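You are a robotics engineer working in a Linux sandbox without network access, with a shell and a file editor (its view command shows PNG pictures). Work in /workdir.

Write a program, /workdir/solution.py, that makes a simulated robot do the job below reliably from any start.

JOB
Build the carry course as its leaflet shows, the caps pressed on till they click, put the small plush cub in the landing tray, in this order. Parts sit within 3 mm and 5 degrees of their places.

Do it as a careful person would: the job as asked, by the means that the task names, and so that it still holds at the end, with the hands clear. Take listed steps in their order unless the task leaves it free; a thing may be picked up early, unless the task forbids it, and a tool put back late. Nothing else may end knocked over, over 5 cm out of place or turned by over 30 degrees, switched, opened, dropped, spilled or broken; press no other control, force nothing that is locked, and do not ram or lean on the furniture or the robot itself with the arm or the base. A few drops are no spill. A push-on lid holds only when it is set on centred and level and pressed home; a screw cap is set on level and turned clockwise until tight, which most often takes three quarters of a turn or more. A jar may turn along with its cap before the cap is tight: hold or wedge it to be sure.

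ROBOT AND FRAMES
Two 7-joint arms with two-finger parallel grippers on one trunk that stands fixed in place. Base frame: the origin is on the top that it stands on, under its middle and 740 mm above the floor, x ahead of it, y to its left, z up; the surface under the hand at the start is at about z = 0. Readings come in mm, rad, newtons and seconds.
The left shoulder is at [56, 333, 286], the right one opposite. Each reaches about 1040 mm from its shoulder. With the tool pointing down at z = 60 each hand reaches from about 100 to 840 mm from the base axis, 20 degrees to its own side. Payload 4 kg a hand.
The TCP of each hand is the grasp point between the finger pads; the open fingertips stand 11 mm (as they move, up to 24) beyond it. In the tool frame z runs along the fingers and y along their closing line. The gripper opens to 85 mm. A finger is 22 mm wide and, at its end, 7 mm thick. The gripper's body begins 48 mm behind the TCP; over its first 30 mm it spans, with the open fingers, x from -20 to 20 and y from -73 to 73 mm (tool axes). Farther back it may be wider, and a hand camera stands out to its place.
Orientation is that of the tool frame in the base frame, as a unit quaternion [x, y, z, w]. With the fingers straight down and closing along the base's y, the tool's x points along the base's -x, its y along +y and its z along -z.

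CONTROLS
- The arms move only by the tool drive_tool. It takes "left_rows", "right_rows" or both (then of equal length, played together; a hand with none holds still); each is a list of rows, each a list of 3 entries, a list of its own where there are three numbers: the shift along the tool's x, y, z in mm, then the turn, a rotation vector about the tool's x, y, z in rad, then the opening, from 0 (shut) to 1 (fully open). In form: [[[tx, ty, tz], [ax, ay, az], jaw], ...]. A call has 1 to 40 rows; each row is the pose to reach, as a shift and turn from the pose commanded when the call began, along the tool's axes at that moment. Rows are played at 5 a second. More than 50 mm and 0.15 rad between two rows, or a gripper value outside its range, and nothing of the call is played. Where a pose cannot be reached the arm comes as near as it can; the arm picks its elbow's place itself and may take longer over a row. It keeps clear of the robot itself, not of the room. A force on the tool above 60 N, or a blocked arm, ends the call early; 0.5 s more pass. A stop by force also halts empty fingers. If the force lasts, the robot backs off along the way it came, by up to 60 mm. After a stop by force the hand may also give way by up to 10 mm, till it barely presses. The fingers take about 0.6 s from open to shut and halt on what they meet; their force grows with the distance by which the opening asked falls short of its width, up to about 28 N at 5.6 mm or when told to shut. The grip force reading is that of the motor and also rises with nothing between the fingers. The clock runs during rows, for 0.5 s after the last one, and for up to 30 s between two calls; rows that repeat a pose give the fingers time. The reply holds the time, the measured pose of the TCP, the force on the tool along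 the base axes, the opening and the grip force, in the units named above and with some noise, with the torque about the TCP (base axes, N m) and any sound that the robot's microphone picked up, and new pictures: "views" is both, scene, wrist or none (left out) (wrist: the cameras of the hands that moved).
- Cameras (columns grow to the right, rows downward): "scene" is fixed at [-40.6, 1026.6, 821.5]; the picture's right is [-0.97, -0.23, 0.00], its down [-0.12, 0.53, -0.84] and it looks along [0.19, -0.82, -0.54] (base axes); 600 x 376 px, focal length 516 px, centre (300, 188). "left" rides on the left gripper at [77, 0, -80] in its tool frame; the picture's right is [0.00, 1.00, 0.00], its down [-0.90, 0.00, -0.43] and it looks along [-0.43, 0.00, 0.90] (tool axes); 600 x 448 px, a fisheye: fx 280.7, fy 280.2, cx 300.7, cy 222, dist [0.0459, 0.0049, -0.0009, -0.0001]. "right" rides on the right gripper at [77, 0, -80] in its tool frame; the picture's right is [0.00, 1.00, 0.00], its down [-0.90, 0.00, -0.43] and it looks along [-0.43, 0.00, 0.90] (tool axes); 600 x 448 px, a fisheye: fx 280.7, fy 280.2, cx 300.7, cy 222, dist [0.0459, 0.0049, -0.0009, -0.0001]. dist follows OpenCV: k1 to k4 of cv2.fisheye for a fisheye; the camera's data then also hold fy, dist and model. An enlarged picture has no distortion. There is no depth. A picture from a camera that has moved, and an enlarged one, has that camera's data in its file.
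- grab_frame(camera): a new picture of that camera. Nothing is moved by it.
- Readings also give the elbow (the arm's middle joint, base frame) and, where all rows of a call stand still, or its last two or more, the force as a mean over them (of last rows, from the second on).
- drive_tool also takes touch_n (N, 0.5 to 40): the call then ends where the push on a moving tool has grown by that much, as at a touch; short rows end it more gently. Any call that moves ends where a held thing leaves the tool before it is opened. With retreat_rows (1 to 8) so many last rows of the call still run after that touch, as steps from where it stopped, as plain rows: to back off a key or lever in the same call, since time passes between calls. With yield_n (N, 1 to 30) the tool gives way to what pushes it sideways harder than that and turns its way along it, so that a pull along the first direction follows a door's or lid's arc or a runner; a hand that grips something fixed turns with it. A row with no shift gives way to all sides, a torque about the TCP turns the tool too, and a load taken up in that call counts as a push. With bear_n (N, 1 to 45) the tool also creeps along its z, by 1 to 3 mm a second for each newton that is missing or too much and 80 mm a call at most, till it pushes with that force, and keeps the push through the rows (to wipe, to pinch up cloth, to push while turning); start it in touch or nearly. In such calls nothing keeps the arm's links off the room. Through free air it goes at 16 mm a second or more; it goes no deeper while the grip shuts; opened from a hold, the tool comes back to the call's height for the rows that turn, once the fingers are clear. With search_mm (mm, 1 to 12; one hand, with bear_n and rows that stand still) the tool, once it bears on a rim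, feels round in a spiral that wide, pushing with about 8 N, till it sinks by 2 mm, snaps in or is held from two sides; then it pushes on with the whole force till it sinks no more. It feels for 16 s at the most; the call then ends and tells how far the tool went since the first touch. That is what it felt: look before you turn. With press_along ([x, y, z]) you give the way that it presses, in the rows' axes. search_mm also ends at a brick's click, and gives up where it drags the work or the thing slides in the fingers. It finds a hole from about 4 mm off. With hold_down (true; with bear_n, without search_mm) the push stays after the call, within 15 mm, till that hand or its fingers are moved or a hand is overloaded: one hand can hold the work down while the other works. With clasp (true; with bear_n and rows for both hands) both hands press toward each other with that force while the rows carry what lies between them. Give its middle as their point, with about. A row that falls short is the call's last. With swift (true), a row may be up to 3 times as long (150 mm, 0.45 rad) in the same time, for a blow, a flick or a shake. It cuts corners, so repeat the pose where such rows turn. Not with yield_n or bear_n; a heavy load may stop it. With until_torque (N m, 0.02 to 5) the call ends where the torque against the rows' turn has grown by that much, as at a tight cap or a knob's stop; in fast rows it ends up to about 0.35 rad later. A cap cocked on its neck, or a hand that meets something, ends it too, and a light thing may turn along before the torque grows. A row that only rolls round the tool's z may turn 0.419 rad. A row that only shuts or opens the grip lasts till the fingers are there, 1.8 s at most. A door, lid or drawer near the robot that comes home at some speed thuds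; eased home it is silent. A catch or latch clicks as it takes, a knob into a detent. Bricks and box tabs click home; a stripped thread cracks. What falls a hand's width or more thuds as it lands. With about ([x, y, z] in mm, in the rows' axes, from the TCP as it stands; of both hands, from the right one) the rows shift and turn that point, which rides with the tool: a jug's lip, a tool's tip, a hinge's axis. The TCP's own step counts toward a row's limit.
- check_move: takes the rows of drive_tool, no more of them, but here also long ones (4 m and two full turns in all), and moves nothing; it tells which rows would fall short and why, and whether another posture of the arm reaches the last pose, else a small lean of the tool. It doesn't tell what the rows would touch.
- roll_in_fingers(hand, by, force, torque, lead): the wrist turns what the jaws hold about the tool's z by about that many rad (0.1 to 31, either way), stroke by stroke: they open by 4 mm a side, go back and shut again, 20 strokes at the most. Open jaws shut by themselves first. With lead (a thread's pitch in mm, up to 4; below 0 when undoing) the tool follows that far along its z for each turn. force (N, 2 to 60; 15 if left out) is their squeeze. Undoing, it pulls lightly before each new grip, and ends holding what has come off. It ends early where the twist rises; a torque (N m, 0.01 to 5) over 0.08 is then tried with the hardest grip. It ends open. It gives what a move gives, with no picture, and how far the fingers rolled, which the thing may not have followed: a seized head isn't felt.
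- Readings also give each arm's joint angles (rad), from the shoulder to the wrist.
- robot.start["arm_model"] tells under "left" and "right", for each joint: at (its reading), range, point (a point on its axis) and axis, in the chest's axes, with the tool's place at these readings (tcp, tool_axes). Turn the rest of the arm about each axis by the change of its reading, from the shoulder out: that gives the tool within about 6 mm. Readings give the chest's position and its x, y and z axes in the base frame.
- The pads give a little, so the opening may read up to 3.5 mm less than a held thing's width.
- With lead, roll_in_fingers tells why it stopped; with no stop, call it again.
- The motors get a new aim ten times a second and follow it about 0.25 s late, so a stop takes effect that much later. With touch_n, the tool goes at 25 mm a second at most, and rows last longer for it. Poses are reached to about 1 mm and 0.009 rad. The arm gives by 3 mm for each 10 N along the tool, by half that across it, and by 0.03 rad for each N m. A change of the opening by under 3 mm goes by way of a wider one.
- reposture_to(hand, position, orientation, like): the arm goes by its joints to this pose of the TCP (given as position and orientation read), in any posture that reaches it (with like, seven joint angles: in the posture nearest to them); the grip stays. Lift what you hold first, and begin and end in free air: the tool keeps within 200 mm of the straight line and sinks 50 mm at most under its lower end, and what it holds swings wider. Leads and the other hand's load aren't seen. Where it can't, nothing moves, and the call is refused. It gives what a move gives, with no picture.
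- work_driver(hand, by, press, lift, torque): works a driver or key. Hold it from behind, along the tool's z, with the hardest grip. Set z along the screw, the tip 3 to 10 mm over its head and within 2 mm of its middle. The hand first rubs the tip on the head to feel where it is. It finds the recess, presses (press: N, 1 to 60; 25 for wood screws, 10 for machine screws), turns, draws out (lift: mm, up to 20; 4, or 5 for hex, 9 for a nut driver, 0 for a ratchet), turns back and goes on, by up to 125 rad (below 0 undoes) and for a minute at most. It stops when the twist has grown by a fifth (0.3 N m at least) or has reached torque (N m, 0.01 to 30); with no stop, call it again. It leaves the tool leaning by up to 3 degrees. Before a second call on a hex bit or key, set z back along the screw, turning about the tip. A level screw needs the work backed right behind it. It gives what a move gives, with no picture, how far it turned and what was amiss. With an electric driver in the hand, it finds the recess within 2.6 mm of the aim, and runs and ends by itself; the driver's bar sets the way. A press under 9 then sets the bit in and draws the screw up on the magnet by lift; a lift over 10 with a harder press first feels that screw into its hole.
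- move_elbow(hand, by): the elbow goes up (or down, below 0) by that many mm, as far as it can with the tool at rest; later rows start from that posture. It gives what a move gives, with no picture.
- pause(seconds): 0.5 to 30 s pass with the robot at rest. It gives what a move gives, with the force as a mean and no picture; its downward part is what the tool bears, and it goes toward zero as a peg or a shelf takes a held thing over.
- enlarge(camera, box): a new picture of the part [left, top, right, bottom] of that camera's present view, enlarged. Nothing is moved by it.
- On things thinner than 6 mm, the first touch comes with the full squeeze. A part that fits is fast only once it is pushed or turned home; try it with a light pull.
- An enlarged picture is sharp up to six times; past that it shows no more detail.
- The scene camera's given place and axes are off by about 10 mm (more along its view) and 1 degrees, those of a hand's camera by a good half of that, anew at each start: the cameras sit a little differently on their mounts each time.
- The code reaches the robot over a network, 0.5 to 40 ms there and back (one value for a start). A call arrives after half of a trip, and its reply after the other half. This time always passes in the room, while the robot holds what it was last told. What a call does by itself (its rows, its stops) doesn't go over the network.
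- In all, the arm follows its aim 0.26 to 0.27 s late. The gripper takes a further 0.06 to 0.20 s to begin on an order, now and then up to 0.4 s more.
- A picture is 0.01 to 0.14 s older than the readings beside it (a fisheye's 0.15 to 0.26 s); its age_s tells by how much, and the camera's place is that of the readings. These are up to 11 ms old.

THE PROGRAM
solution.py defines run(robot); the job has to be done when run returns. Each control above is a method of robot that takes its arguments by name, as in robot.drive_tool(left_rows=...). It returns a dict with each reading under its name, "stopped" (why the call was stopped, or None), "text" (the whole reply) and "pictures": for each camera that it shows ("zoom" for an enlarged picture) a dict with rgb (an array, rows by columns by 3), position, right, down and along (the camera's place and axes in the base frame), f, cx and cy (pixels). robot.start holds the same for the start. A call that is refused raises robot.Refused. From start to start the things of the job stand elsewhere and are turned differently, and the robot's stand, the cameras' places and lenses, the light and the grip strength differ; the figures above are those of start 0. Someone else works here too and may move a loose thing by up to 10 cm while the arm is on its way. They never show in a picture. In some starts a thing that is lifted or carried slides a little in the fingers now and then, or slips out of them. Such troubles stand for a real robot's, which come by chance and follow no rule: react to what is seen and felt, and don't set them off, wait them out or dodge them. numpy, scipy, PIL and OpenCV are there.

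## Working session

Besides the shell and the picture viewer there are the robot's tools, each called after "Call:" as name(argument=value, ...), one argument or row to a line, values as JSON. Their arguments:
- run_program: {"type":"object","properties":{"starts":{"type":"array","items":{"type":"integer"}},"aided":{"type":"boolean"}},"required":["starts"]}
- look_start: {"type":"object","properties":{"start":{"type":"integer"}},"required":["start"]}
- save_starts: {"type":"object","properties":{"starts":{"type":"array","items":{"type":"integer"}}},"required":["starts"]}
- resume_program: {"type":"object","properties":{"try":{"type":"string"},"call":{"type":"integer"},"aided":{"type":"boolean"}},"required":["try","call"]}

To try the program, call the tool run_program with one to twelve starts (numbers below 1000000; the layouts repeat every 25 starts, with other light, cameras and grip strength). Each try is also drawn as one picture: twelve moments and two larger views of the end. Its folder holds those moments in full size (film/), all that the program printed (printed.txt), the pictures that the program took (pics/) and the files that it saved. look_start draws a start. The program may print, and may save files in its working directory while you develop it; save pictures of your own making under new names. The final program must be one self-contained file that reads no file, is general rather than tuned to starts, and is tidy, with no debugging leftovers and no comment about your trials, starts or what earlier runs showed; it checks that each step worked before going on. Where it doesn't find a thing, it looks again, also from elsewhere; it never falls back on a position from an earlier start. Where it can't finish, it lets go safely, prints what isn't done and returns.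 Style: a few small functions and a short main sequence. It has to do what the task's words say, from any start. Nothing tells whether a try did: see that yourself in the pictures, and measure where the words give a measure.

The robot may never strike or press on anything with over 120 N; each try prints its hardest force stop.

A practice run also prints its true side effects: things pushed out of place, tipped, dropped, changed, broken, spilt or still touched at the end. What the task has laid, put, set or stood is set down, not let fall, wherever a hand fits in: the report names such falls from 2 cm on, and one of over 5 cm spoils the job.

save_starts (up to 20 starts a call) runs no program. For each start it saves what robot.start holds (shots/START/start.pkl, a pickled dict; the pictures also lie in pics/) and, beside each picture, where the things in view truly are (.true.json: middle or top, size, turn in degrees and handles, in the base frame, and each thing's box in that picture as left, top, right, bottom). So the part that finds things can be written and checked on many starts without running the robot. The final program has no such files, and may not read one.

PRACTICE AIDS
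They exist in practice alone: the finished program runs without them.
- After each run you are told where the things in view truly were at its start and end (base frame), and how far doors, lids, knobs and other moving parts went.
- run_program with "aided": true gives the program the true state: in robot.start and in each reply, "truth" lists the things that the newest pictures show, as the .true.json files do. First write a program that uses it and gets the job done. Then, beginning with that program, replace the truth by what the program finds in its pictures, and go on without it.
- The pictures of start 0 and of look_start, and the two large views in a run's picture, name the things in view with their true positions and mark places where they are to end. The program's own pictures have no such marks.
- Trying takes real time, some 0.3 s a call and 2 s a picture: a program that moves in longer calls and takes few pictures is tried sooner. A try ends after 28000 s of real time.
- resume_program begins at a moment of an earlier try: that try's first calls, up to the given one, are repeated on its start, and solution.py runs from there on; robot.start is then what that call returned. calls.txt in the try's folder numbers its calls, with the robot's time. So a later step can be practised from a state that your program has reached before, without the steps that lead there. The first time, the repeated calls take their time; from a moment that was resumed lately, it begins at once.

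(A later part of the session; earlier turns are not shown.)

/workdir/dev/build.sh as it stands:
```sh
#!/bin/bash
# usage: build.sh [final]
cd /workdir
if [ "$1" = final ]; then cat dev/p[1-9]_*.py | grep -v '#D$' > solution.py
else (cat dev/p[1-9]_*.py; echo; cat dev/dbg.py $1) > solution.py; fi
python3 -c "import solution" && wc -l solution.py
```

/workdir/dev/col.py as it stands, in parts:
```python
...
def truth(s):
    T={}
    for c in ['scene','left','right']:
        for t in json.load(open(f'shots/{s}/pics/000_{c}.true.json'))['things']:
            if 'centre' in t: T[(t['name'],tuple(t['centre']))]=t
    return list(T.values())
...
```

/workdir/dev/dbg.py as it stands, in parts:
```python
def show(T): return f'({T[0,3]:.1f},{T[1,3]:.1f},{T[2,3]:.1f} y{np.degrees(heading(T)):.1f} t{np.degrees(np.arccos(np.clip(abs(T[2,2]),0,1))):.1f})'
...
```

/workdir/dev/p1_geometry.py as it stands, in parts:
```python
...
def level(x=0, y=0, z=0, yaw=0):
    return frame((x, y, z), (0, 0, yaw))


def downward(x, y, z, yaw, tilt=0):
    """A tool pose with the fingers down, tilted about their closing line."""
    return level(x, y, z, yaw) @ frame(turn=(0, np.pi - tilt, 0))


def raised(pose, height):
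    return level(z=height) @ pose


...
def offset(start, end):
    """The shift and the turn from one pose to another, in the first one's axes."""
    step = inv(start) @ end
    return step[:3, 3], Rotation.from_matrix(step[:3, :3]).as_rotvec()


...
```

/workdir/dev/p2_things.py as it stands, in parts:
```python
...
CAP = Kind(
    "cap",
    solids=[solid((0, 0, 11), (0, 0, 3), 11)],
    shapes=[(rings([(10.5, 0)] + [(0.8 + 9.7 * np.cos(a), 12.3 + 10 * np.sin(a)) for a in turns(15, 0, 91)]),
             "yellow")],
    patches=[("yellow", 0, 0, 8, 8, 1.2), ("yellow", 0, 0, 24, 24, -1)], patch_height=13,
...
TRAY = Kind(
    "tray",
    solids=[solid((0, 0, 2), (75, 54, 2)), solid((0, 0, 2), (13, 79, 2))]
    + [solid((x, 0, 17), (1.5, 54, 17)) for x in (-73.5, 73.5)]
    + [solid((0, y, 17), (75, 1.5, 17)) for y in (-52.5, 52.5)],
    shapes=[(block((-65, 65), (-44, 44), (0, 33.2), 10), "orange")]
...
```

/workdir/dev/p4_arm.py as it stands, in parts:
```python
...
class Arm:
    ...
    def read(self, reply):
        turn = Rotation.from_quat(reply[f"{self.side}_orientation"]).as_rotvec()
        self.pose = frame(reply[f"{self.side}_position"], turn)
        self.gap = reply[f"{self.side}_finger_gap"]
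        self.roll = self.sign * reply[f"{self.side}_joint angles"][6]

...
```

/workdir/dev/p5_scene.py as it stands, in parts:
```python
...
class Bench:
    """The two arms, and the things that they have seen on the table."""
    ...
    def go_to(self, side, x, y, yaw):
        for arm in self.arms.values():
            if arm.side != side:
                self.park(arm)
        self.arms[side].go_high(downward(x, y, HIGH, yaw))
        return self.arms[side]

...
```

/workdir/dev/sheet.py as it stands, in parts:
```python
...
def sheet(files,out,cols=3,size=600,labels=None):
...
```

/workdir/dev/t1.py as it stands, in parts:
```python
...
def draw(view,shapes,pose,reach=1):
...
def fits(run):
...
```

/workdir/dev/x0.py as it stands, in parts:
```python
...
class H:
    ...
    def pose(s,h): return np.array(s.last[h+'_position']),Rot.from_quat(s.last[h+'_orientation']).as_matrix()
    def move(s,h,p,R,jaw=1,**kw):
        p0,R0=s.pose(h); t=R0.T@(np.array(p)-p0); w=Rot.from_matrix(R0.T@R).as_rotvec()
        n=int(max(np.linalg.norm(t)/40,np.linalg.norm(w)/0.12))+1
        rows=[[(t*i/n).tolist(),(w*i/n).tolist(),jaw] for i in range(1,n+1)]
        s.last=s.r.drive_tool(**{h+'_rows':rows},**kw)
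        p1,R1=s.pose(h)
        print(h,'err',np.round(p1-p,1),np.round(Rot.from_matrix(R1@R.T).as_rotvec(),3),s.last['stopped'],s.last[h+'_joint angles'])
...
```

View /workdir/start0/pics/000_scene.png

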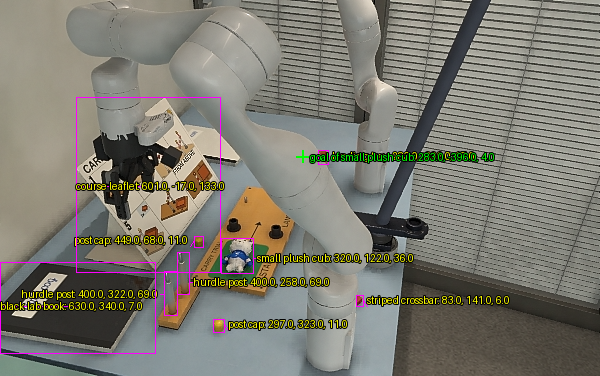

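```bash
cd /workdir; ls runs/009_start0 runs/009_start0/film; cat runs/009_start0/printed.txt | cut -c1-220; ls; cat dev/col.py dev/sheet.py
```

```text
runs/009_start0:
calls.txt
film
film.png
fits.pkl
pics
printed.txt
solution.py

runs/009_start0/film:
00_0s.png
01_29s.png
02_54s.png
03_79s.png
04_102s.png
05_129s.png
06_152s.png
07_191s.png
08_243s.png
09_302s.png
10_377s.png
11_475s.png
[7 19s] sight board (324.0,-1.4,0.0 y0.3 t0.0) 0.84
[9 21s] sight leaflet (507.0,-15.0,0.0 y-0.0 t0.0) 1
[24 39s] calibrated right (320.8,0.2,0.0 y0.1 t0.0) 0.9 [-1.88, 2.18, 2.43, -0.86, -0.36, 1.74, -4.26] [1.09, 1.13, 1.21]
[31 54s] sight board (316.4,4.5,0.0 y0.3 t0.0) 0.69
[46 73s] calibrated left (320.0,0.2,0.0 y-0.3 t0.0) 0.88 [2.8, -2.79, -5.1, 4.32, -0.67, 4.63, -2.65] [0.92, 0.93, 0.98]
[51 80s] sight post holder (400.7,294.6,0.0 y89.6 t0.0) 0.76
[53 81s] sight leaflet (504.0,-18.0,0.0 y-2.0 t0.0) 1
[53 81s] sight crossbar (85.0,143.8,0.0 y148.9 t0.0) 0.86
[53 81s] sight cap (449.7,67.4,0.0 y-5.1 t0.0) 1.0
[53 81s] sight cap (299.3,325.2,0.0 y7.8 t0.0) 1.0
[53 81s] sight cub (321.0,126.0,16.0 y96.0 t0.0) 1
[53 81s] offers [('right', 46, np.float64(1.8)), ('left', 58, np.float64(0.6))]
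[54 81s] chosen left 0.57 (400.5,262.6,100.0 y89.6 t0.0) (378.0,-0.1,112.0 y119.7 t0.0) 38
[59 90s] measure post (400.5,262.6,4.0 y89.6 t0.0) -> (400.1,260.9,4.0 y84.1 t0.0) 0.74
[61 95s]    drive left {'touch_n': 4} [401.4, 261.8, 99.8] F [-0.1, 0.0, 0.0] gap 38.4  
[63 96s] measure post (400.1,260.9,4.0 y89.6 t0.0) -> (400.0,258.1,4.0 y89.9 t0.0) 0.8
[64 97s] gripped (401.4,261.7,100.0 y89.5 t0.3) 15.9 -1.34
[69 103s] measure post (375.9,0.5,63.1 y119.6 t0.3) -> (375.0,0.7,61.7 y119.6 t0.9) 0.85
[73 108s] entry (376.8,1.8,113.5 y119.6 t0.7) (377.2,2.3,140.4 y119.6 t0.8)
[74 109s]    drive left {'touch_n': 3} [377.4, 2.3, 134.4] F [-1.0, -0.1, 0.4] gap 15.9 row 1 (left hand): the force on the tool changed by as much as was as 
[77 111s] measure post (378.3,-0.9,52.1 y119.8 t0.1) -> (378.3,-0.1,51.1 y119.8 t0.2) 0.87
[81 115s] entry (377.2,1.0,114.0 y119.5 t0.8) (376.8,1.6,142.4 y119.6 t0.9)
[82 117s]    drive left {'touch_n': 3} [377.0, 2.0, 117.8] F [-2.2, 0.3, 0.3] gap 15.9 row 2 (left hand): the force on the tool changed by as much as was as 
[85 120s] measure post (379.2,0.1,51.1 y119.8 t0.2) -> (379.3,0.1,51.0 y119.8 t0.2) 0.85
[89 123s] entry (376.9,1.1,113.7 y119.5 t0.7) (376.2,1.4,141.2 y119.6 t0.9)
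[90 125s]    drive left {'touch_n': 3} [376.6, 1.6, 111.9] F [-0.3, 0.7, 0.3] gap 15.9 row 2 (left hand): the force on the tool changed by as much as was as 
[94 130s] measure post (378.0,-0.1,16.0 y119.7 t0.0) -> (377.8,-0.0,15.4 y119.7 t0.0) 0.78
[94 130s] seated (377.8,-0.0,15.4 y119.7 t0.0)
[99 136s] sight leaflet (504.0,-18.0,0.0 y-2.0 t0.0) 1
[99 136s] sight crossbar (84.7,144.1,0.0 y148.9 t0.0) 0.87
[99 136s] sight cap (449.7,68.1,0.0 y-10.6 t0.0) 1.0
[99 136s] sight cap (299.0,325.6,0.0 y9.7 t0.0) 1.0
[99 136s] sight cub (324.0,126.0,16.0 y96.0 t0.0) 1
[99 136s] offers [('right', 27, np.float64(2.6)), ('left', 60, np.float64(0.6))]
[100 136s] chosen left 0.57 (401.0,326.6,100.0 y149.6 t0.0) (262.0,0.4,112.0 y119.7 t0.0) 38
[105 145s] measure post (401.0,326.6,4.0 y89.6 t0.0) -> (400.1,326.3,4.0 y79.3 t0.0) 0.22
[108 150s]    drive left {'touch_n': 4} [401.3, 327.6, 100.9] F [-0.6, -0.4, 0.1] gap 38.4  
[110 151s] measure post (400.1,326.3,4.0 y89.6 t0.0) -> (399.0,325.4,4.0 y90.3 t0.0) 0.22
[111 152s] gripped (399.6,326.0,100.8 y149.4 t0.7) 15.9 -0.83
[116 159s] measure post (262.0,1.4,65.4 y59.7 t0.0) -> (262.5,-1.3,64.1 y59.7 t1.7) 0.88
[117 160s] entry (262.0,-0.2,114.6 y119.5 t1.5) (262.2,0.2,141.8 y119.5 t1.5)
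[118 162s]    drive left {'touch_n': 3} [262.0, -0.3, 113.1] F [-0.5, 1.7, 1.2] gap 15.5 row 2 (left hand): the force on the tool changed by as much as was as 
[122 167s] measure post (262.0,0.4,16.0 y59.7 t0.0) -> (262.0,0.4,15.7 y59.7 t0.0) 0.78
[122 167s] seated (262.0,0.4,15.7 y59.7 t0.0)
[127 172s] sight leaflet (504.0,-18.0,0.0 y-2.0 t0.0) 1
[127 172s] sight crossbar (84.7,143.6,0.0 y148.9 t0.0) 0.87
[127 172s] sight cap (449.8,67.7,0.0 y-8.8 t0.0) 1.0
[127 172s] sight cap (299.2,325.1,0.0 y9.5 t0.0) 1.0
[127 172s] sight cub (321.0,126.0,16.0 y96.0 t0.0) 1
[127 172s] offers [('right', 60, np.float64(0.6)), ('left', 54, np.float64(3.3))]
[132 185s] chosen right 0.63 (84.7,143.6,26.0 y-31.1 t0.0) (320.8,0.2,147.0 y-179.9 t0.0) 38
[138 193s] measure crossbar (84.7,143.6,0.0 y148.9 t0.0) -> (83.4,142.0,0.0 y149.3 t0.0) 1.0
[140 196s]    drive right {'touch_n': 4} [84.4, 142.6, 25.7] F [-0.2, 0.2, -0.1] gap 38.0  
[142 197s] measure crossbar (83.4,142.0,0.0 y149.3 t0.0) -> (83.4,141.9,0.0 y149.3 t0.0) 1.0
[143 199s] gripped (84.3,142.8,26.1 y-30.6 t0.2) 22.0 1.24
[149 208s] measure crossbar (321.3,0.2,171.1 y0.0 t0.1) -> (322.0,1.0,170.9 y0.3 t0.1) 0.88
[153 212s] entry (319.5,-0.5,147.2 y179.8 t0.1) (319.3,-0.3,177.6 y-180.0 t0.3)
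[154 215s]    drive right {'touch_n': 3} [319.8, -1.2, 147.3] F [-0.5, 0.4, 0.1] gap 22.0 row 2 (right hand): the force on the tool changed by as much as was a 
[158 218s] measure crossbar (320.8,0.2,121.0 y0.1 t0.0) -> (321.5,-0.4,121.1 y0.1 t0.1) 0.94
[158 218s] seated (321.5,-0.4,121.1 y0.1 t0.1)
[165 232s] sight leaflet (504.0,-18.0,0.0 y-2.0 t0.0) 1
[165 232s] sight cap (449.6,67.7,0.0 y-10.0 t0.0) 1.0
[165 232s] sight cap (299.3,325.4,0.0 y7.9 t0.0) 1.0
[165 232s] sight cub (321.0,126.0,16.0 y96.0 t0.0) 1
[165 232s] offers [('right', 60, np.float64(5.1)), ('left', 60, np.float64(5.8))]
[166 232s] chosen left 5.77 (449.6,67.7,28.0 y110.0 t0.0) (378.0,-0.1,161.0 y179.7 t0.0) 37
[171 241s] measure cap (449.6,67.7,0.0 y-10.0 t0.0) -> (448.8,69.6,0.0 y-6.1 t0.0) 0.57
[176 247s]    drive left {'touch_n': 4} [449.2, 68.5, 29.4] F [0.0, -0.4, -0.4] gap 37.2  
[178 249s] measure cap (448.8,69.6,0.0 y-10.0 t0.0) -> (448.9,69.3,0.0 y-16.5 t0.0) 0.39
[179 250s] gripped (449.1,68.6,29.5 y110.0 t0.0) 20.7 0.07
[184 256s] measure cap (377.5,-0.6,172.4 y59.6 t0.2) -> (380.3,-0.5,175.5 y59.5 t0.9) 0.56
[188 261s] entry (376.4,-0.0,159.4 y179.7 t1.0) (376.7,-0.7,175.9 y179.5 t0.7)
[189 262s]    drive left {'touch_n': 3} [378.0, -1.7, 162.7] F [0.0, 1.5, 0.2] gap 20.7 row 2 (left hand): the force on the tool changed by as much as was as snap
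[193 266s] measure cap (378.0,-0.1,133.0 y59.7 t0.0) -> (378.2,0.2,135.4 y59.7 t0.0) 0.89
[193 266s] seated (378.2,0.2,135.4 y59.7 t0.0)
[198 272s] sight leaflet (504.0,-18.0,0.0 y-2.0 t0.0) 1
[198 272s] sight cap (299.0,325.4,0.0 y8.6 t0.0) 1.0
[198 272s] sight cub (321.0,126.0,16.0 y96.0 t0.0) 1
[198 272s] offers [('right', 60, np.float64(4.7)), ('left', 60, np.float64(4.8))]
[199 272s] chosen left 4.75 (301.8,325.8,29.8 y-171.4 t12.0) (264.9,0.4,162.8 y179.7 t12.0) 37
[204 280s] measure cap (299.0,325.4,0.0 y8.6 t0.0) -> (295.8,323.5,0.0 y8.8 t0.0) 0.61
[209 287s]    drive left {'touch_n': 4} [297.8, 322.7, 29.5] F [-0.2, 0.0, -0.3] gap 37.0  
[211 288s] measure cap (295.8,323.5,0.0 y8.6 t0.0) -> (296.4,323.8,0.0 y11.6 t0.0) 0.35
[212 289s] gripped (297.9,322.7,29.7 y-171.5 t11.7) 20.9 1.35
[217 296s] measure cap (263.5,2.2,170.2 y-0.1 t0.1) -> (267.6,2.5,173.2 y-0.1 t1.8) 0.4
[219 298s] entry (260.4,0.6,159.6 y179.7 t13.5) (260.1,0.3,176.9 y179.9 t13.4)
[220 299s]    drive left {'touch_n': 3} [260.4, 0.3, 175.5] F [-0.5, -1.1, -0.4] gap 20.9 row 1 (left hand): the force on the tool changed by as much as was as 
[223 301s] measure cap (261.7,0.5,156.9 y-0.6 t0.2) -> (261.7,0.7,156.8 y-0.5 t0.5) 0.46
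[225 303s] entry (260.2,0.3,159.8 y179.6 t13.0) (260.3,-0.2,176.5 y179.4 t13.1)
[226 304s]    drive left {'touch_n': 3} [260.6, -0.3, 175.5] F [0.4, 0.3, 0.3] gap 20.9 row 1 (left hand): the force on the tool changed by as much as was as 
[227 321s]    drive left {'bear_n': 10, 'search_mm': 3} [263.0, -0.5, 175.3] F [0.6, 0.4, 11.0] gap 20.9  
[230 323s] measure cap (260.8,1.3,153.2 y0.2 t0.5) -> (261.1,1.2,153.5 y0.2 t1.4) 0.5
[234 327s] entry (259.5,0.3,159.5 y179.6 t11.7) (259.2,-0.4,174.9 y-179.9 t11.7)
[235 328s]    drive left {'touch_n': 3} [259.6, -0.2, 174.2] F [0.7, 0.1, 0.3] gap 20.9 row 1 (left hand): the force on the tool changed by as much as was as 
[236 337s]    drive left {'bear_n': 10, 'search_mm': 3} [257.8, -1.3, 162.6] F [1.4, -0.3, 0.8] gap 20.9 row 3 (left hand): it sank and bears again, or is held from two sides snap
[240 341s] measure cap (262.0,0.4,133.0 y-0.3 t0.0) -> (262.0,0.2,134.7 y-0.3 t0.0) 0.66
[240 341s] seated (262.0,0.2,134.7 y-0.3 t0.0)
[247 355s] sight leaflet (507.0,-12.0,0.0 y-0.0 t0.0) 1
[247 355s] sight tray (284.3,-396.9,0.0 y5.8 t0.0) 0.61
[247 355s] sight cub (321.0,126.0,16.0 y96.0 t0.0) 1
[247 355s] offers [('right', 32, np.float64(2.9)), ('left', 23, np.float64(4.6))]
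[248 355s] chosen right 2.91 (357.4,-389.5,33.0 y-84.2 t0.0) (321.2,-198.3,49.0 y-179.9 t0.0) 26
[253 363s] measure tray (284.3,-396.9,0.0 y5.8 t0.0) -> (282.9,-395.7,0.0 y5.9 t0.0) 0.42
[257 368s]    drive right {'touch_n': 4} [355.2, -387.8, 30.8] F [-0.1, 0.0, 0.1] gap 26.6  
[259 370s] measure tray (282.9,-395.7,0.0 y5.9 t0.0) -> (282.8,-395.7,0.0 y5.8 t0.0) 0.46
[260 371s] gripped (355.2,-387.9,31.1 y-84.0 t0.1) 2.8 -0.69
[265 378s] measure tray (319.9,-124.4,59.1 y-89.8 t0.1) -> (319.4,-124.5,59.6 y-89.6 t1.4) 0.48
[266 379s] entry (322.2,-198.8,45.4 y-180.0 t1.3) (321.9,-198.6,67.5 y180.0 t1.4)
[267 380s]    drive right {'touch_n': 3} [322.6, -198.8, 63.5] F [0.9, -0.1, -0.9] gap 2.8 row 1 (right hand): the force on the tool changed by as much as was a 
[270 382s] measure tray (321.7,-124.5,45.2 y-90.0 t0.1) -> (321.5,-124.5,45.1 y-90.1 t0.2) 0.49
[271 383s] entry (322.3,-199.1,44.8 y-179.9 t1.6) (322.7,-199.3,65.5 y179.9 t1.4)
[272 384s]    drive right {'touch_n': 3} [323.7, -199.0, 64.6] F [0.2, 0.8, -0.3] gap 2.8 row 1 (right hand): the force on the tool changed by as much as was a 
[273 389s]    drive right {'bear_n': 10, 'search_mm': 3} [322.0, -202.6, 49.1] F [-2.0, -1.5, -0.6] gap 2.8 row 3 (right hand): it sank and bears again, or is held from two side 
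[276 391s] measure tray (323.1,-124.8,46.8 y-90.2 t0.5) -> (322.8,-124.8,47.0 y-90.1 t0.7) 0.49
[277 392s] entry (322.2,-198.9,44.5 y-179.9 t1.8) (322.7,-199.1,67.0 y-179.7 t1.9)
[278 394s]    drive right {'touch_n': 3} [322.8, -199.3, 49.0] F [-1.6, 1.0, -1.1] gap 2.8 row 2 (right hand): the force on the tool changed by as much as was a 
[279 411s]    drive right {'bear_n': 10, 'search_mm': 3} [322.0, -200.0, 46.3] F [-0.8, 6.8, 7.3] gap 3.6  
[283 416s] measure tray (321.1,-124.8,16.0 y-89.9 t0.0) -> (320.9,-125.0,17.8 y-89.5 t1.9) 0.38
[283 416s] seated (320.9,-125.0,17.8 y-89.5 t1.9)
[291 430s] sight leaflet (504.0,-18.0,0.0 y-2.0 t0.0) 1
[291 430s] sight cub (321.0,126.0,16.0 y96.0 t0.0) 1
[291 430s] offers [('right', 7, np.float64(19.2)), ('left', 6, np.float64(18.7))]
[292 430s] chosen left 18.66 (321.8,118.0,45.0 y-84.0 t0.0) (319.4,-116.8,49.0 y89.7 t0.0) 85
[300 444s]    drive left {'touch_n': 4} [318.1, 118.2, 46.6] F [-0.1, 0.7, -0.6] gap 85.1  
[301 446s] gripped (318.5,118.6,46.9 y-84.0 t0.2) 7.8 -0.28
[308 461s]    drive left {'touch_n': 7} [320.3, -117.3, 48.4] F [0.3, -1.4, 2.6] gap 7.8  
[312 466s] seated (297.0,-108.0,20.0 y84.0 t0.0)
the cub does not sit in its place; trying again
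[319 475s] sight leaflet (504.0,-18.0,0.0 y-2.0 t0.0) 1
[319 475s] sight cub (270.0,21.0,16.0 y162.0 t0.0) 1
[319 475s] offers [('right', 0, None), ('left', 0, None)]
Stopped: no hand can get at the cub. Not done: cub
dev
pics
runs
shots
solution.py
start0
v
import sys,pickle,json; sys.path.insert(0,'dev')
from core import *
np.set_printoptions(suppress=True,linewidth=200,precision=2)
def truth(s):
    T={}
    for c in ['scene','left','right']:
        for t in json.load(open(f'shots/{s}/pics/000_{c}.true.json'))['things']:
            if 'centre' in t: T[(t['name'],tuple(t['centre']))]=t
    return list(T.values())
if __name__=='__main__':
  S={}
  for s in range(20):
    d=pickle.load(open(f'shots/{s}/start.pkl','rb')); T=truth(s)
    bx=[t for t in T if 'cub' in t['name']][0]['centre'][0]
    for h in ('left','right'):
        v=View(d['pictures'][h],np.zeros(7))
        X,Y=np.meshgrid(np.arange(150,450,5),np.arange(-450,400,5))
        c=v.colours(v.project(np.stack([X,Y,0*X],-1))).reshape(-1,3); c=c[np.isfinite(c[:,0])]
        c=c[(c.max(1)>50)&(c.min(1)>0.6*c.max(1))]; tab=np.median(c,0)
        g=np.array([135,150,160])/tab
        S.setdefault('gain',[]).append(g/g.mean()); S.setdefault('tab',[]).append(tab)
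        pts={'wood':[(bx+30,-70,16),(bx-25,10,16),(bx+75,30,16),(bx+80,290,24)],'green':[(bx+45,65,16),(bx-42,70,16)],'blue':[(bx-18,135,50)],'head':[(bx-5,100,58)],'table':[(bx-120,0,0),(bx,-260,0),(bx+110,-100,0),(bx+140,200,0)]}
        for t in T:
            x,y,z=t['centre']; a=np.radians(t.get('yaw',0)); u=np.array([-np.sin(a),np.cos(a),0])
            if 'cap' in t['name']: pts.setdefault('cap',[]).append((x,y,14))
            if 'tray' in t['name']: pts['tray']=[(x,y,20)]
            if 'bar' in t['name']: pts['red']=[(x,y,12)]; pts['white']=[np.array([x,y,12])+30*u]
            if 'leaflet' in t['name']: pts['leaf']=[np.array([x,y,20])-89*u+k*np.array([np.cos(a),np.sin(a),0]) for k in (-100,100)]
        for k,P in pts.items():
            uv=v.project(np.array(P,float)); ok=(uv[:,1]<270)&(uv[:,1]>5)&(norm(uv-[300,222],axis=1)<290)
            if not ok.any(): continue
            c=v.colours(uv[ok][None])*g.astype(np.float32)
            S.setdefault(k,[]).extend(cv2.cvtColor(c,cv2.COLOR_RGB2HSV)[0]*[1,100,1])
  for k,a in S.items():
    a=np.array(a)
    if k=='red': a[:,0]=(a[:,0]+180)%360-180
    print(k,len(a),*[np.percentile(a[:,i],[0,8,50,92,100]).round(2 if k=='gain' else 0) for i in range(3)])
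import sys,glob
from PIL import Image, ImageDraw
def sheet(files,out,cols=3,size=600,labels=None):
    ims=[Image.open(f).convert('RGB') if isinstance(f,str) else Image.fromarray(f) for f in files]
    ims=[i.resize((size,int(i.height*size/i.width)),Image.LANCZOS) if i.width!=size else i for i in ims]
    h=max(i.height for i in ims); rows=(len(ims)+cols-1)//cols
    S=Image.new('RGB',(cols*size,rows*h))
    for k,i in enumerate(ims):
        ImageDraw.Draw(i).text((4,4),labels[k] if labels else (files[k].split('/')[-1] if isinstance(files[k],str) else str(k)),fill='yellow')
        S.paste(i,((k%cols)*size,(k//cols)*h))
    S.save(out)
if __name__=='__main__':
    run=sys.argv[1]; cols=int(sys.argv[2]); size=int(sys.argv[3])
    d=glob.glob(f'/workdir/runs/{int(run):03d}_*')[0]
    fs=[f for n in sys.argv[4:] for f in sorted(glob.glob(f'{d}/pics/{int(n):03d}_*.png'))]
    sheet(fs,'/workdir/v/a.png',cols,size)
```

```bash
cd /workdir; cat > /tmp/a.py <<'E'
exec(open('dev/t1.py').read())
F=fits('009')
for i,e in enumerate(F):
    if e['kind']=='cap': print(i,e['run'],e['call'],e['kind'],show(e['guess']),show(e['out'][0]),round(e['out'][1],2), e['slack'][:3])
E
python3 /tmp/a.py; ls pics v | head -50; ls runs/002_start0/pics | head -40
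```

```text
16 009_start0 171 cap (449.6,67.7,0.0 y-10.0 t0.0) (448.8,69.6,0.0 y-6.1 t0.0) 0.57 (30, 30, 0)
17 009_start0 178 cap (448.8,69.6,0.0 y-10.0 t0.0) (448.9,69.3,0.0 y-16.5 t0.0) 0.39 (30, 30, 0)
18 009_start0 184 cap (377.5,-0.6,172.4 y59.6 t0.2) (380.3,-0.5,175.5 y59.5 t0.9) 0.56 (5, 0.3, 5)
19 009_start0 193 cap (378.0,-0.1,133.0 y59.7 t0.0) (378.2,0.2,135.4 y59.7 t0.0) 0.89 (0.5, 0.5, 3)
20 009_start0 204 cap (299.0,325.4,0.0 y8.6 t0.0) (295.8,323.5,0.0 y8.8 t0.0) 0.61 (30, 30, 0)
21 009_start0 211 cap (295.8,323.5,0.0 y8.6 t0.0) (296.4,323.8,0.0 y11.6 t0.0) 0.35 (30, 30, 0)
22 009_start0 217 cap (263.5,2.2,170.2 y-0.1 t0.1) (267.6,2.5,173.2 y-0.1 t1.8) 0.4 (5, 0.3, 5)
23 009_start0 223 cap (261.7,0.5,156.9 y-0.6 t0.2) (261.7,0.7,156.8 y-0.5 t0.5) 0.46 (5, 0.3, 5)
24 009_start0 230 cap (260.8,1.3,153.2 y0.2 t0.5) (261.1,1.2,153.5 y0.2 t1.4) 0.5 (5, 0.3, 5)
25 009_start0 240 cap (262.0,0.4,133.0 y-0.3 t0.0) (262.0,0.2,134.7 y-0.3 t0.0) 0.66 (0.5, 0.5, 3)
47 009_start2 161 cap (442.7,108.5,0.0 y0.3 t0.0) (441.8,108.3,0.0 y-1.4 t0.0) 0.81 (30, 30, 0)
48 009_start2 166 cap (441.8,108.3,0.0 y0.3 t0.0) (442.1,108.6,0.0 y2.5 t0.0) 0.51 (30, 30, 0)
49 009_start2 172 cap (376.7,1.1,171.8 y-0.1 t0.1) (378.3,1.1,174.2 y-0.2 t1.7) 0.35 (5, 0.3, 5)
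50 009_start2 179 cap (377.8,0.0,133.0 y-0.2 t0.0) (377.5,0.8,135.6 y-0.2 t0.0) 0.71 (0.5, 0.5, 3)
51 009_start2 190 cap (244.4,403.9,0.0 y4.8 t0.0) (241.5,401.8,0.0 y6.9 t0.0) 0.66 (30, 30, 0)
52 009_start2 194 cap (241.5,401.8,0.0 y4.8 t0.0) (242.0,402.3,0.0 y6.5 t0.0) 0.43 (30, 30, 0)
53 009_start2 200 cap (260.3,1.3,172.9 y-30.1 t0.2) (263.8,1.9,176.2 y-30.2 t1.0) 0.61 (5, 0.3, 5)
54 009_start2 206 cap (261.4,0.9,158.2 y-30.1 t0.6) (261.3,0.5,158.4 y-30.0 t3.5) 0.66 (5, 0.3, 5)
55 009_start2 213 cap (261.8,0.4,133.0 y-30.2 t0.0) (261.8,0.2,135.2 y-30.2 t0.0) 0.63 (0.5, 0.5, 3)
88 009_start6 176 cap (326.2,257.0,0.0 y-7.0 t0.0) (324.1,254.4,0.0 y-16.6 t0.0) 0.63 (30, 30, 0)
89 009_start6 180 cap (324.1,254.4,0.0 y-7.0 t0.0) (324.1,254.9,0.0 y-17.0 t0.0) 0.42 (30, 30, 0)
90 009_start6 186 cap (377.1,-1.7,170.7 y-90.0 t0.2) (380.1,-1.8,174.1 y-90.0 t1.8) 0.39 (5, 0.3, 5)
91 009_start6 193 cap (378.8,-0.2,133.0 y-90.1 t0.0) (378.8,-0.1,135.6 y-90.1 t0.0) 0.78 (0.5, 0.5, 3)
92 009_start6 204 cap (363.2,402.3,0.0 y0.2 t0.0) (360.8,401.8,0.0 y-6.1 t0.0) 0.57 (30, 30, 0)
93 009_start6 210 cap (360.8,401.8,0.0 y0.2 t0.0) (360.7,402.0,0.0 y4.0 t0.0) 0.38 (30, 30, 0)
94 009_start6 216 cap (263.4,-2.0,173.0 y59.6 t0.2) (266.1,-1.9,176.0 y59.6 t0.4) 0.39 (5, 0.3, 5)
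95 009_start6 225 cap (262.8,0.0,133.0 y59.9 t0.0) (262.7,0.2,135.1 y59.9 t0.0) 0.71 (0.5, 0.5, 3)
pics:

v:
a.png
b.pngls: cannot access 'runs/002_start0/pics': No such file or directory
```

```bash
cd /workdir; cat > /tmp/a.py <<'E'
exec(open('dev/t1.py').read())
F=fits('009')
ims=[];L=[]
for i in (16,17,18,19,20,21,22,23,49,53,90,95):
    e=F[i]; v=e['views']()[0]
    ims.append(draw(v,CAP.shapes,e['out'][0])); L.append(f"{i} {e['out'][1]:.2f}")
sheet(ims,'v/a.png',4,400,L)
E
python3 /tmp/a.py
```

```text
(no output)
```

View /workdir/v/a.png

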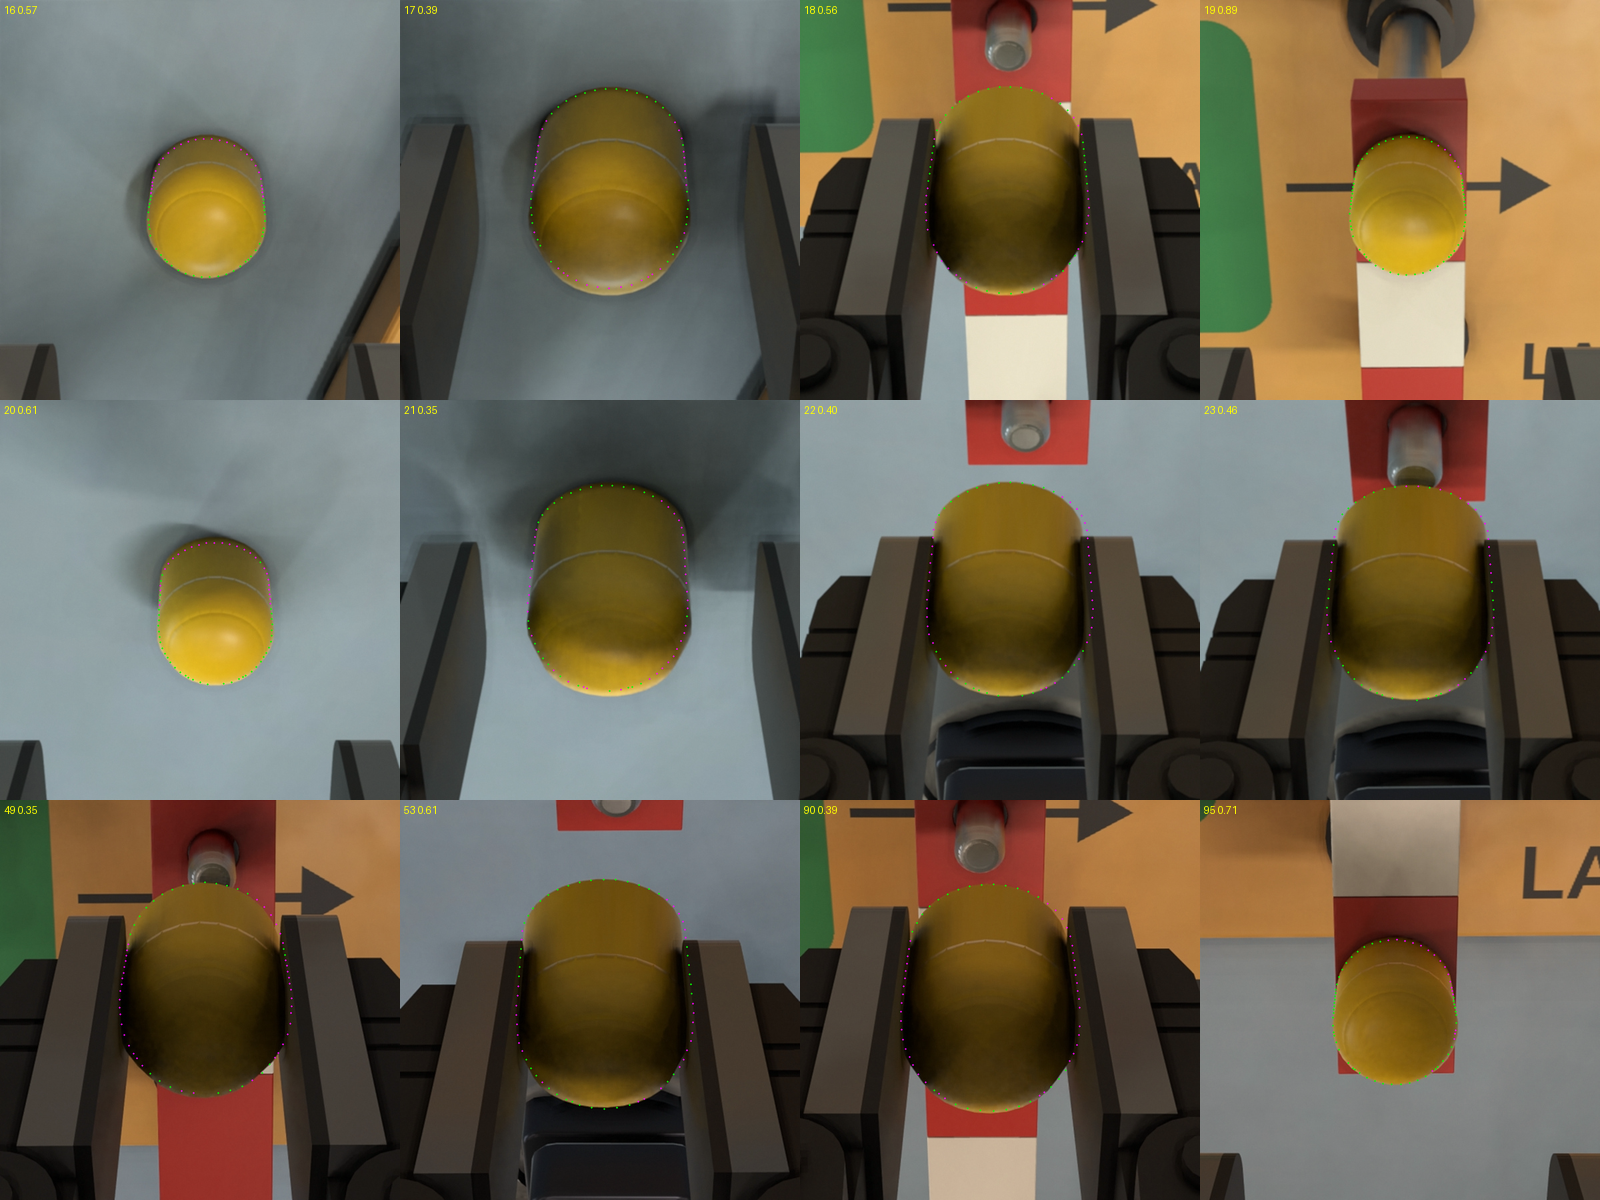

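```bash
cd /workdir; cat > /tmp/a.py <<'E'
exec(open('dev/t1.py').read())
from col import truth
for t in truth(0): print(t)
F=fits('009')
ims=[];L=[]
for i,e in enumerate(F):
    if e['kind']=='tray' and len(ims)<12 and (e['run'].endswith('0') and e['call'] in(253,259,265,270,276,283) or e['run'].endswith('6')):
        v=e['views']()[0]
        ims.append(draw(v,TRAY.shapes,e['out'][0])); L.append(f"{i} {e['call']} {e['out'][1]:.2f}")
sheet(ims,'v/a.png',4,450,L)
E
python3 /tmp/a.py
```

```text
{'name': 'hurdle post', 'centre': [400.0, 322.0, 69.0], 'size': [16.0, 16.0, 130.0], 'yaw': -90.0, 'tilt': 0, 'foot_top_z': [4.0, 134.0], 'box': [497, 167, 549, 199]}
{'name': 'hurdle post', 'centre': [400.0, 258.0, 69.0], 'size': [16.0, 16.0, 130.0], 'yaw': -90.0, 'tilt': 0, 'foot_top_z': [4.0, 134.0], 'box': [466, 164, 517, 197]}
{'name': 'striped crossbar', 'centre': [83.0, 141.0, 6.0], 'size': [22.0, 150.0, 12.0], 'yaw': -121.0, 'tilt': 0, 'foot_top_z': [0.0, 12.0], 'box': [363, -90, 470, 15]}
{'name': 'landing tray', 'centre': [283.0, -396.0, 17.0], 'size': [150.0, 157.0, 34.0], 'yaw': -175.0, 'tilt': 0, 'foot_top_z': [0.0, 34.0], 'box': [25, 44, 127, 164]}
{'name': 'post cap', 'centre': [297.0, 323.0, 11.0], 'size': [21.0, 21.0, 22.0], 'yaw': -62.0, 'tilt': 0, 'foot_top_z': [0.0, 22.0], 'box': [499, 103, 517, 119]}
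{'name': 'post cap', 'centre': [449.0, 68.0, 11.0], 'size': [21.0, 21.0, 22.0], 'yaw': 142.0, 'tilt': 0, 'foot_top_z': [0.0, 22.0], 'box': [349, 186, 364, 202]}
{'name': 'small plush cub', 'centre': [320.0, 122.0, 36.0], 'corners': [[303.0, 74.0, 39.0], [351.0, 80.0, 38.0], [329.0, 180.0, 40.0], [295.0, 176.0, 35.0]], 'top_z': 62.0, 'box': [365, 81, 445, 142]}
{'name': 'course leaflet', 'centre': [601.0, -17.0, 133.0], 'size': [420.0, 193.0, 265.0], 'yaw': -91.0, 'tilt': 0, 'foot_top_z': [0.0, 265.0], 'box': [159, 224, 454, 418]}
{'name': 'black lab book', 'centre': [630.0, 340.0, 7.0], 'size': [210.0, 290.0, 14.0], 'yaw': -87.0, 'tilt': 0, 'foot_top_z': [0.0, 14.0], 'box': [428, 209, 533, 332]}
```

View /workdir/v/a.png

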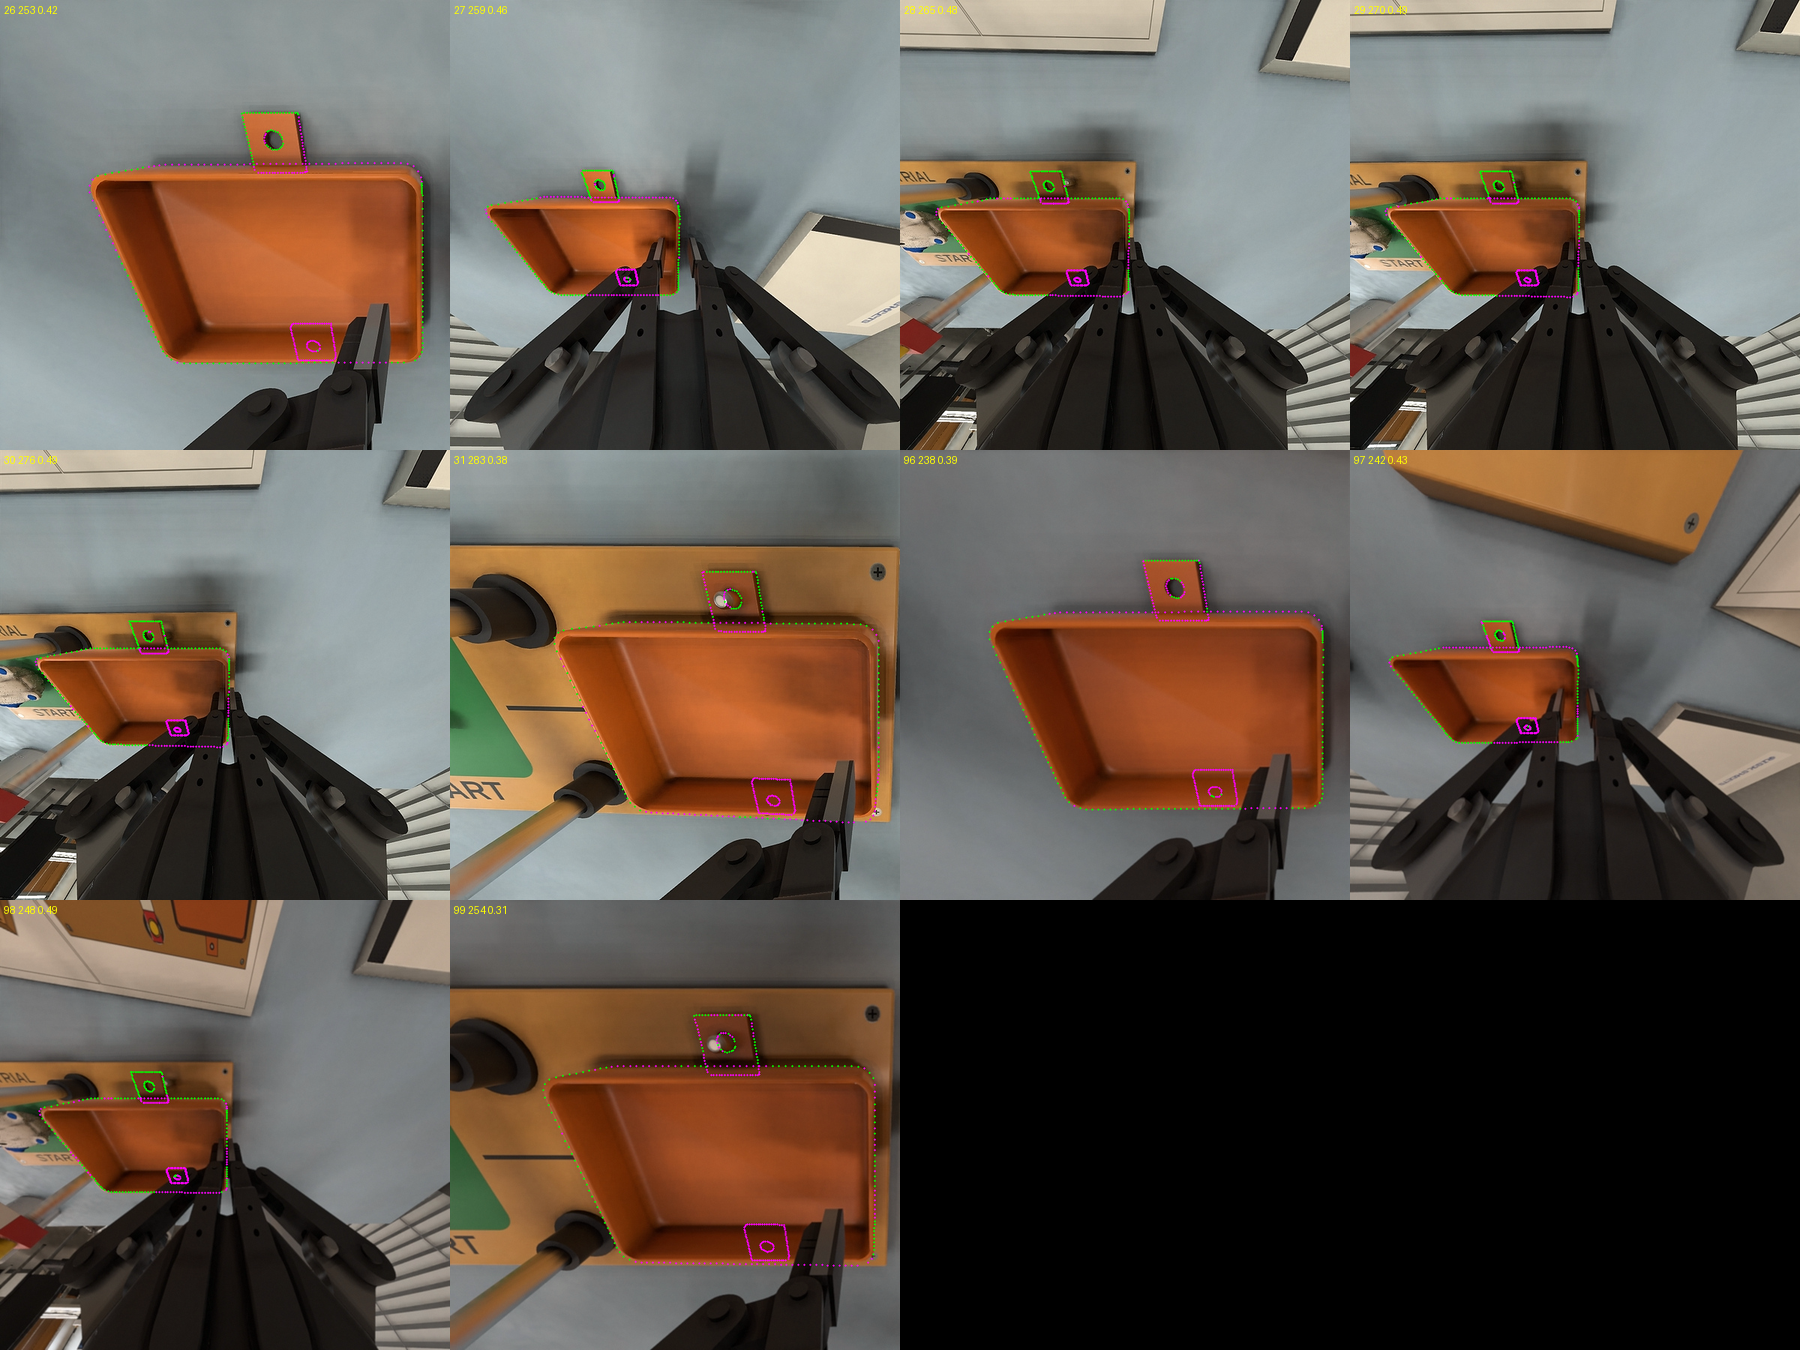

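```bash
cd /workdir; cat > dev/x5.py <<'E'
def run(robot):
    b=Bench(robot); a=b.go_to('right',400,-150,np.pi)
    P=downward(322,-199,110,np.pi)
    a.move(P,40)
    def rep(tag,**k):
        r=a.last
        print(tag,np.round(a.pose[:3,3]-P[:3,3],2),'aim',np.round(a.aim[:3,3]-P[:3,3],2),'rot',np.round(np.degrees(offset(a.aim,a.pose)[1]),2),r['time'],r['right_joint angles'])
    d0=a.drive
    def drive(poses,**o):
        a.last=d0(poses,**o); return a.last
    a.drive=drive
    for i in range(4): a.drive([a.aim]); rep('hold')
    for i in range(3): a.drive([a.aim]*5); rep('hold5')
    for i in range(2): a.read(robot.pause(seconds=1)); rep('pause')
    for i in range(4):
        a.move(raised(P,-10),touch_n=3); rep('down touch')
        a.move(P); rep('up')
    for i in range(4):
        a.move(raised(P,-10)); rep('down')
        a.move(P); rep('up')
    for i in range(8):
        a.move(raised(P,-2-2*i),touch_n=3); rep('step touch')
    for i in range(8):
        a.move(raised(P,-18-2*i)); rep('step')
    for i in range(6):
        a.move(level(x=0.5*(i+1))@raised(P,-32)); rep('x')
    for i in range(6):
        a.move(level(x=3-0.5*(i+1))@raised(P,-32)); rep('-x')
    for i in range(6):
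        a.move(level(y=0.5*(i+1))@raised(P,-32)); rep('y')
    for i in range(6):
        a.move(level(y=3-0.5*(i+1))@raised(P,-32)); rep('-y')
    for i in range(3):
        a.move(P); rep('up')
        a.move(raised(P,-30),1); rep('slow down')
        a.move(P); rep('up')
        a.move(raised(P,-30),20,touch_n=3); rep('touch down')
E
dev/build.sh dev/x5.py
```

```text
983 solution.py
```

Call:
run_program(
  starts=[0],
)

```text
start 0: the program ran to its end; ended at 107 s after 86 calls; force stops 0; side effects: none; picture: runs/010_start0/film.png
truly, at the start (base frame, mm): hurdle post middle [400.0, 322.0, 69.0], turned -90.0 degrees; hurdle post middle [400.0, 258.0, 69.0], turned -90.0 degrees; striped crossbar middle [83.0, 141.0, 6.0], turned -121.0 degrees; landing tray middle [283.0, -396.0, 17.0], turned -175.0 degrees; post cap middle [297.0, 323.0, 11.0], turned -62.0 degrees; post cap middle [449.0, 68.0, 11.0], turned 142.0 degrees; small plush cub middle [320.0, 122.0, 36.0]; landing tray top [283.0, -396.0, 4.0], turned -175.0 degrees; course leaflet middle [601.0, -17.0, 133.0], turned -91.0 degrees; black lab book middle [630.0, 340.0, 7.0], turned -87.0 degrees
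truly, at the end (base frame, mm): hurdle post middle [400.0, 322.0, 69.0], turned -90.0 degrees; hurdle post middle [400.0, 258.0, 69.0], turned -90.0 degrees; striped crossbar middle [83.0, 141.0, 6.0], turned -121.0 degrees; landing tray middle [283.0, -396.0, 17.0], turned -175.0 degrees; post cap middle [297.0, 323.0, 11.0], turned -62.0 degrees; post cap middle [449.0, 68.0, 11.0], turned 142.0 degrees; small plush cub middle [320.0, 122.0, 36.0]; landing tray top [283.0, -396.0, 4.0], turned -175.0 degrees; course leaflet middle [601.0, -17.0, 133.0], turned -91.0 degrees; white lab book middle [630.0, -450.0, 7.0], turned -94.0 degrees
.426, -0.456]
y [ -0.3   2.9 -31.5] aim [  0.    2.5 -32. ] rot [ 0.11  0.11 -0.11] 68.3 [0.473, 0.396, 0.005, 2.318, -0.007, 0.426, -0.459]
y [ -0.4   2.8 -31.5] aim [  0.   3. -32.] rot [ 0.11  0.11 -0.11] 69.0 [0.471, 0.396, 0.005, 2.318, -0.007, 0.426, -0.459]
-y [ -0.3   2.9 -31.5] aim [  0.    2.5 -32. ] rot [ 0.11  0.11 -0.11] 69.8 [0.471, 0.396, 0.005, 2.318, -0.007, 0.426, -0.459]
-y [ -0.4   1.8 -32.6] aim [  0.   2. -32.] rot [ 0.11  0.11 -0.  ] 70.6 [0.468, 0.4, 0.005, 2.32, -0.007, 0.421, -0.456]
-y [ -0.3   2.  -32.5] aim [  0.    1.5 -32. ] rot [ 0.11  0.11 -0.11] 71.3 [0.468, 0.4, 0.005, 2.32, -0.007, 0.421, -0.456]
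-y [  0.2   1.1 -31.5] aim [  0.   1. -32.] rot [ 0.11  0.11 -0.  ] 72.1 [0.464, 0.396, 0.005, 2.318, -0.007, 0.424, -0.452]
-y [ -0.6  -0.4 -31.7] aim [  0.    0.5 -32. ] rot [ 0.11  0.11 -0.  ] 72.8 [0.461, 0.394, 0.005, 2.321, -0.007, 0.422, -0.45]
-y [ -0.3  -0.1 -31.8] aim [  0.   0. -32.] rot [ 0.11  0.23 -0.  ] 73.6 [0.463, 0.394, 0.005, 2.321, -0.007, 0.421, -0.45]
up [-0.6  0.9 -1.1] aim [0. 0. 0.] rot [ 0.11  0.23 -0.11] 74.5 [0.466, 0.309, 0.005, 2.285, -0.005, 0.543, -0.456]
slow down [ -0.7   0.2 -29.9] aim [  0.   0. -30.] rot [ 0.11  0.11 -0.  ] 81.8 [0.464, 0.389, 0.005, 2.32, -0.007, 0.429, -0.452]
up [0.5 0.4 0.2] aim [0. 0. 0.] rot [ 0.11  0.23 -0.  ] 82.8 [0.464, 0.305, 0.005, 2.281, -0.005, 0.55, -0.454]
touch down [  0.9   1.  -30.5] aim [  0.   0. -30.] rot [ 0.11  0.11 -0.11] 84.5 [0.464, 0.394, 0.005, 2.314, -0.007, 0.431, -0.452]
up [-0.1  2.  -0.7] aim [0. 0. 0.] rot [ 0.11  0.23 -0.11] 85.5 [0.468, 0.309, 0.005, 2.281, -0.005, 0.548, -0.459]
slow down [ -0.5   0.3 -29.5] aim [  0.   0. -30.] rot [ 0.11  0.11 -0.  ] 93.0 [0.464, 0.387, 0.005, 2.318, -0.007, 0.433, -0.452]
up [-0.8  0.2  0.5] aim [0. 0. 0.] rot [ 0.11  0.23 -0.11] 93.9 [0.464, 0.304, 0.005, 2.285, -0.005, 0.55, -0.454]
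touch down [ -0.4  -0.4 -30.3] aim [  0.   0. -30.] rot [ 0.11  0.11 -0.  ] 95.7 [0.461, 0.391, 0.005, 2.32, -0.007, 0.429, -0.45]
up [ 0.  -0.4  0.2] aim [0. 0. 0.] rot [ 0.11  0.23 -0.  ] 96.6 [0.461, 0.305, 0.005, 2.283, -0.005, 0.548, -0.452]
slow down [  0.   -0.2 -30.8] aim [  0.   0. -30.] rot [ 0.11  0.11 -0.  ] 103.9 [0.461, 0.393, 0.005, 2.32, -0.007, 0.428, -0.45]
up [ 0.7  0.1 -0.4] aim [0. 0. 0.] rot [ 0.11  0.23 -0.  ] 104.9 [0.461, 0.307, 0.005, 2.283, -0.005, 0.548, -0.452]
touch down [  0.7  -0.8 -29.7] aim [  0.   0. -30.] rot [ 0.11  0.11 -0.  ] 106.7 [0.459, 0.391, 0.005, 2.316, -0.007, 0.433, -0.447]
```

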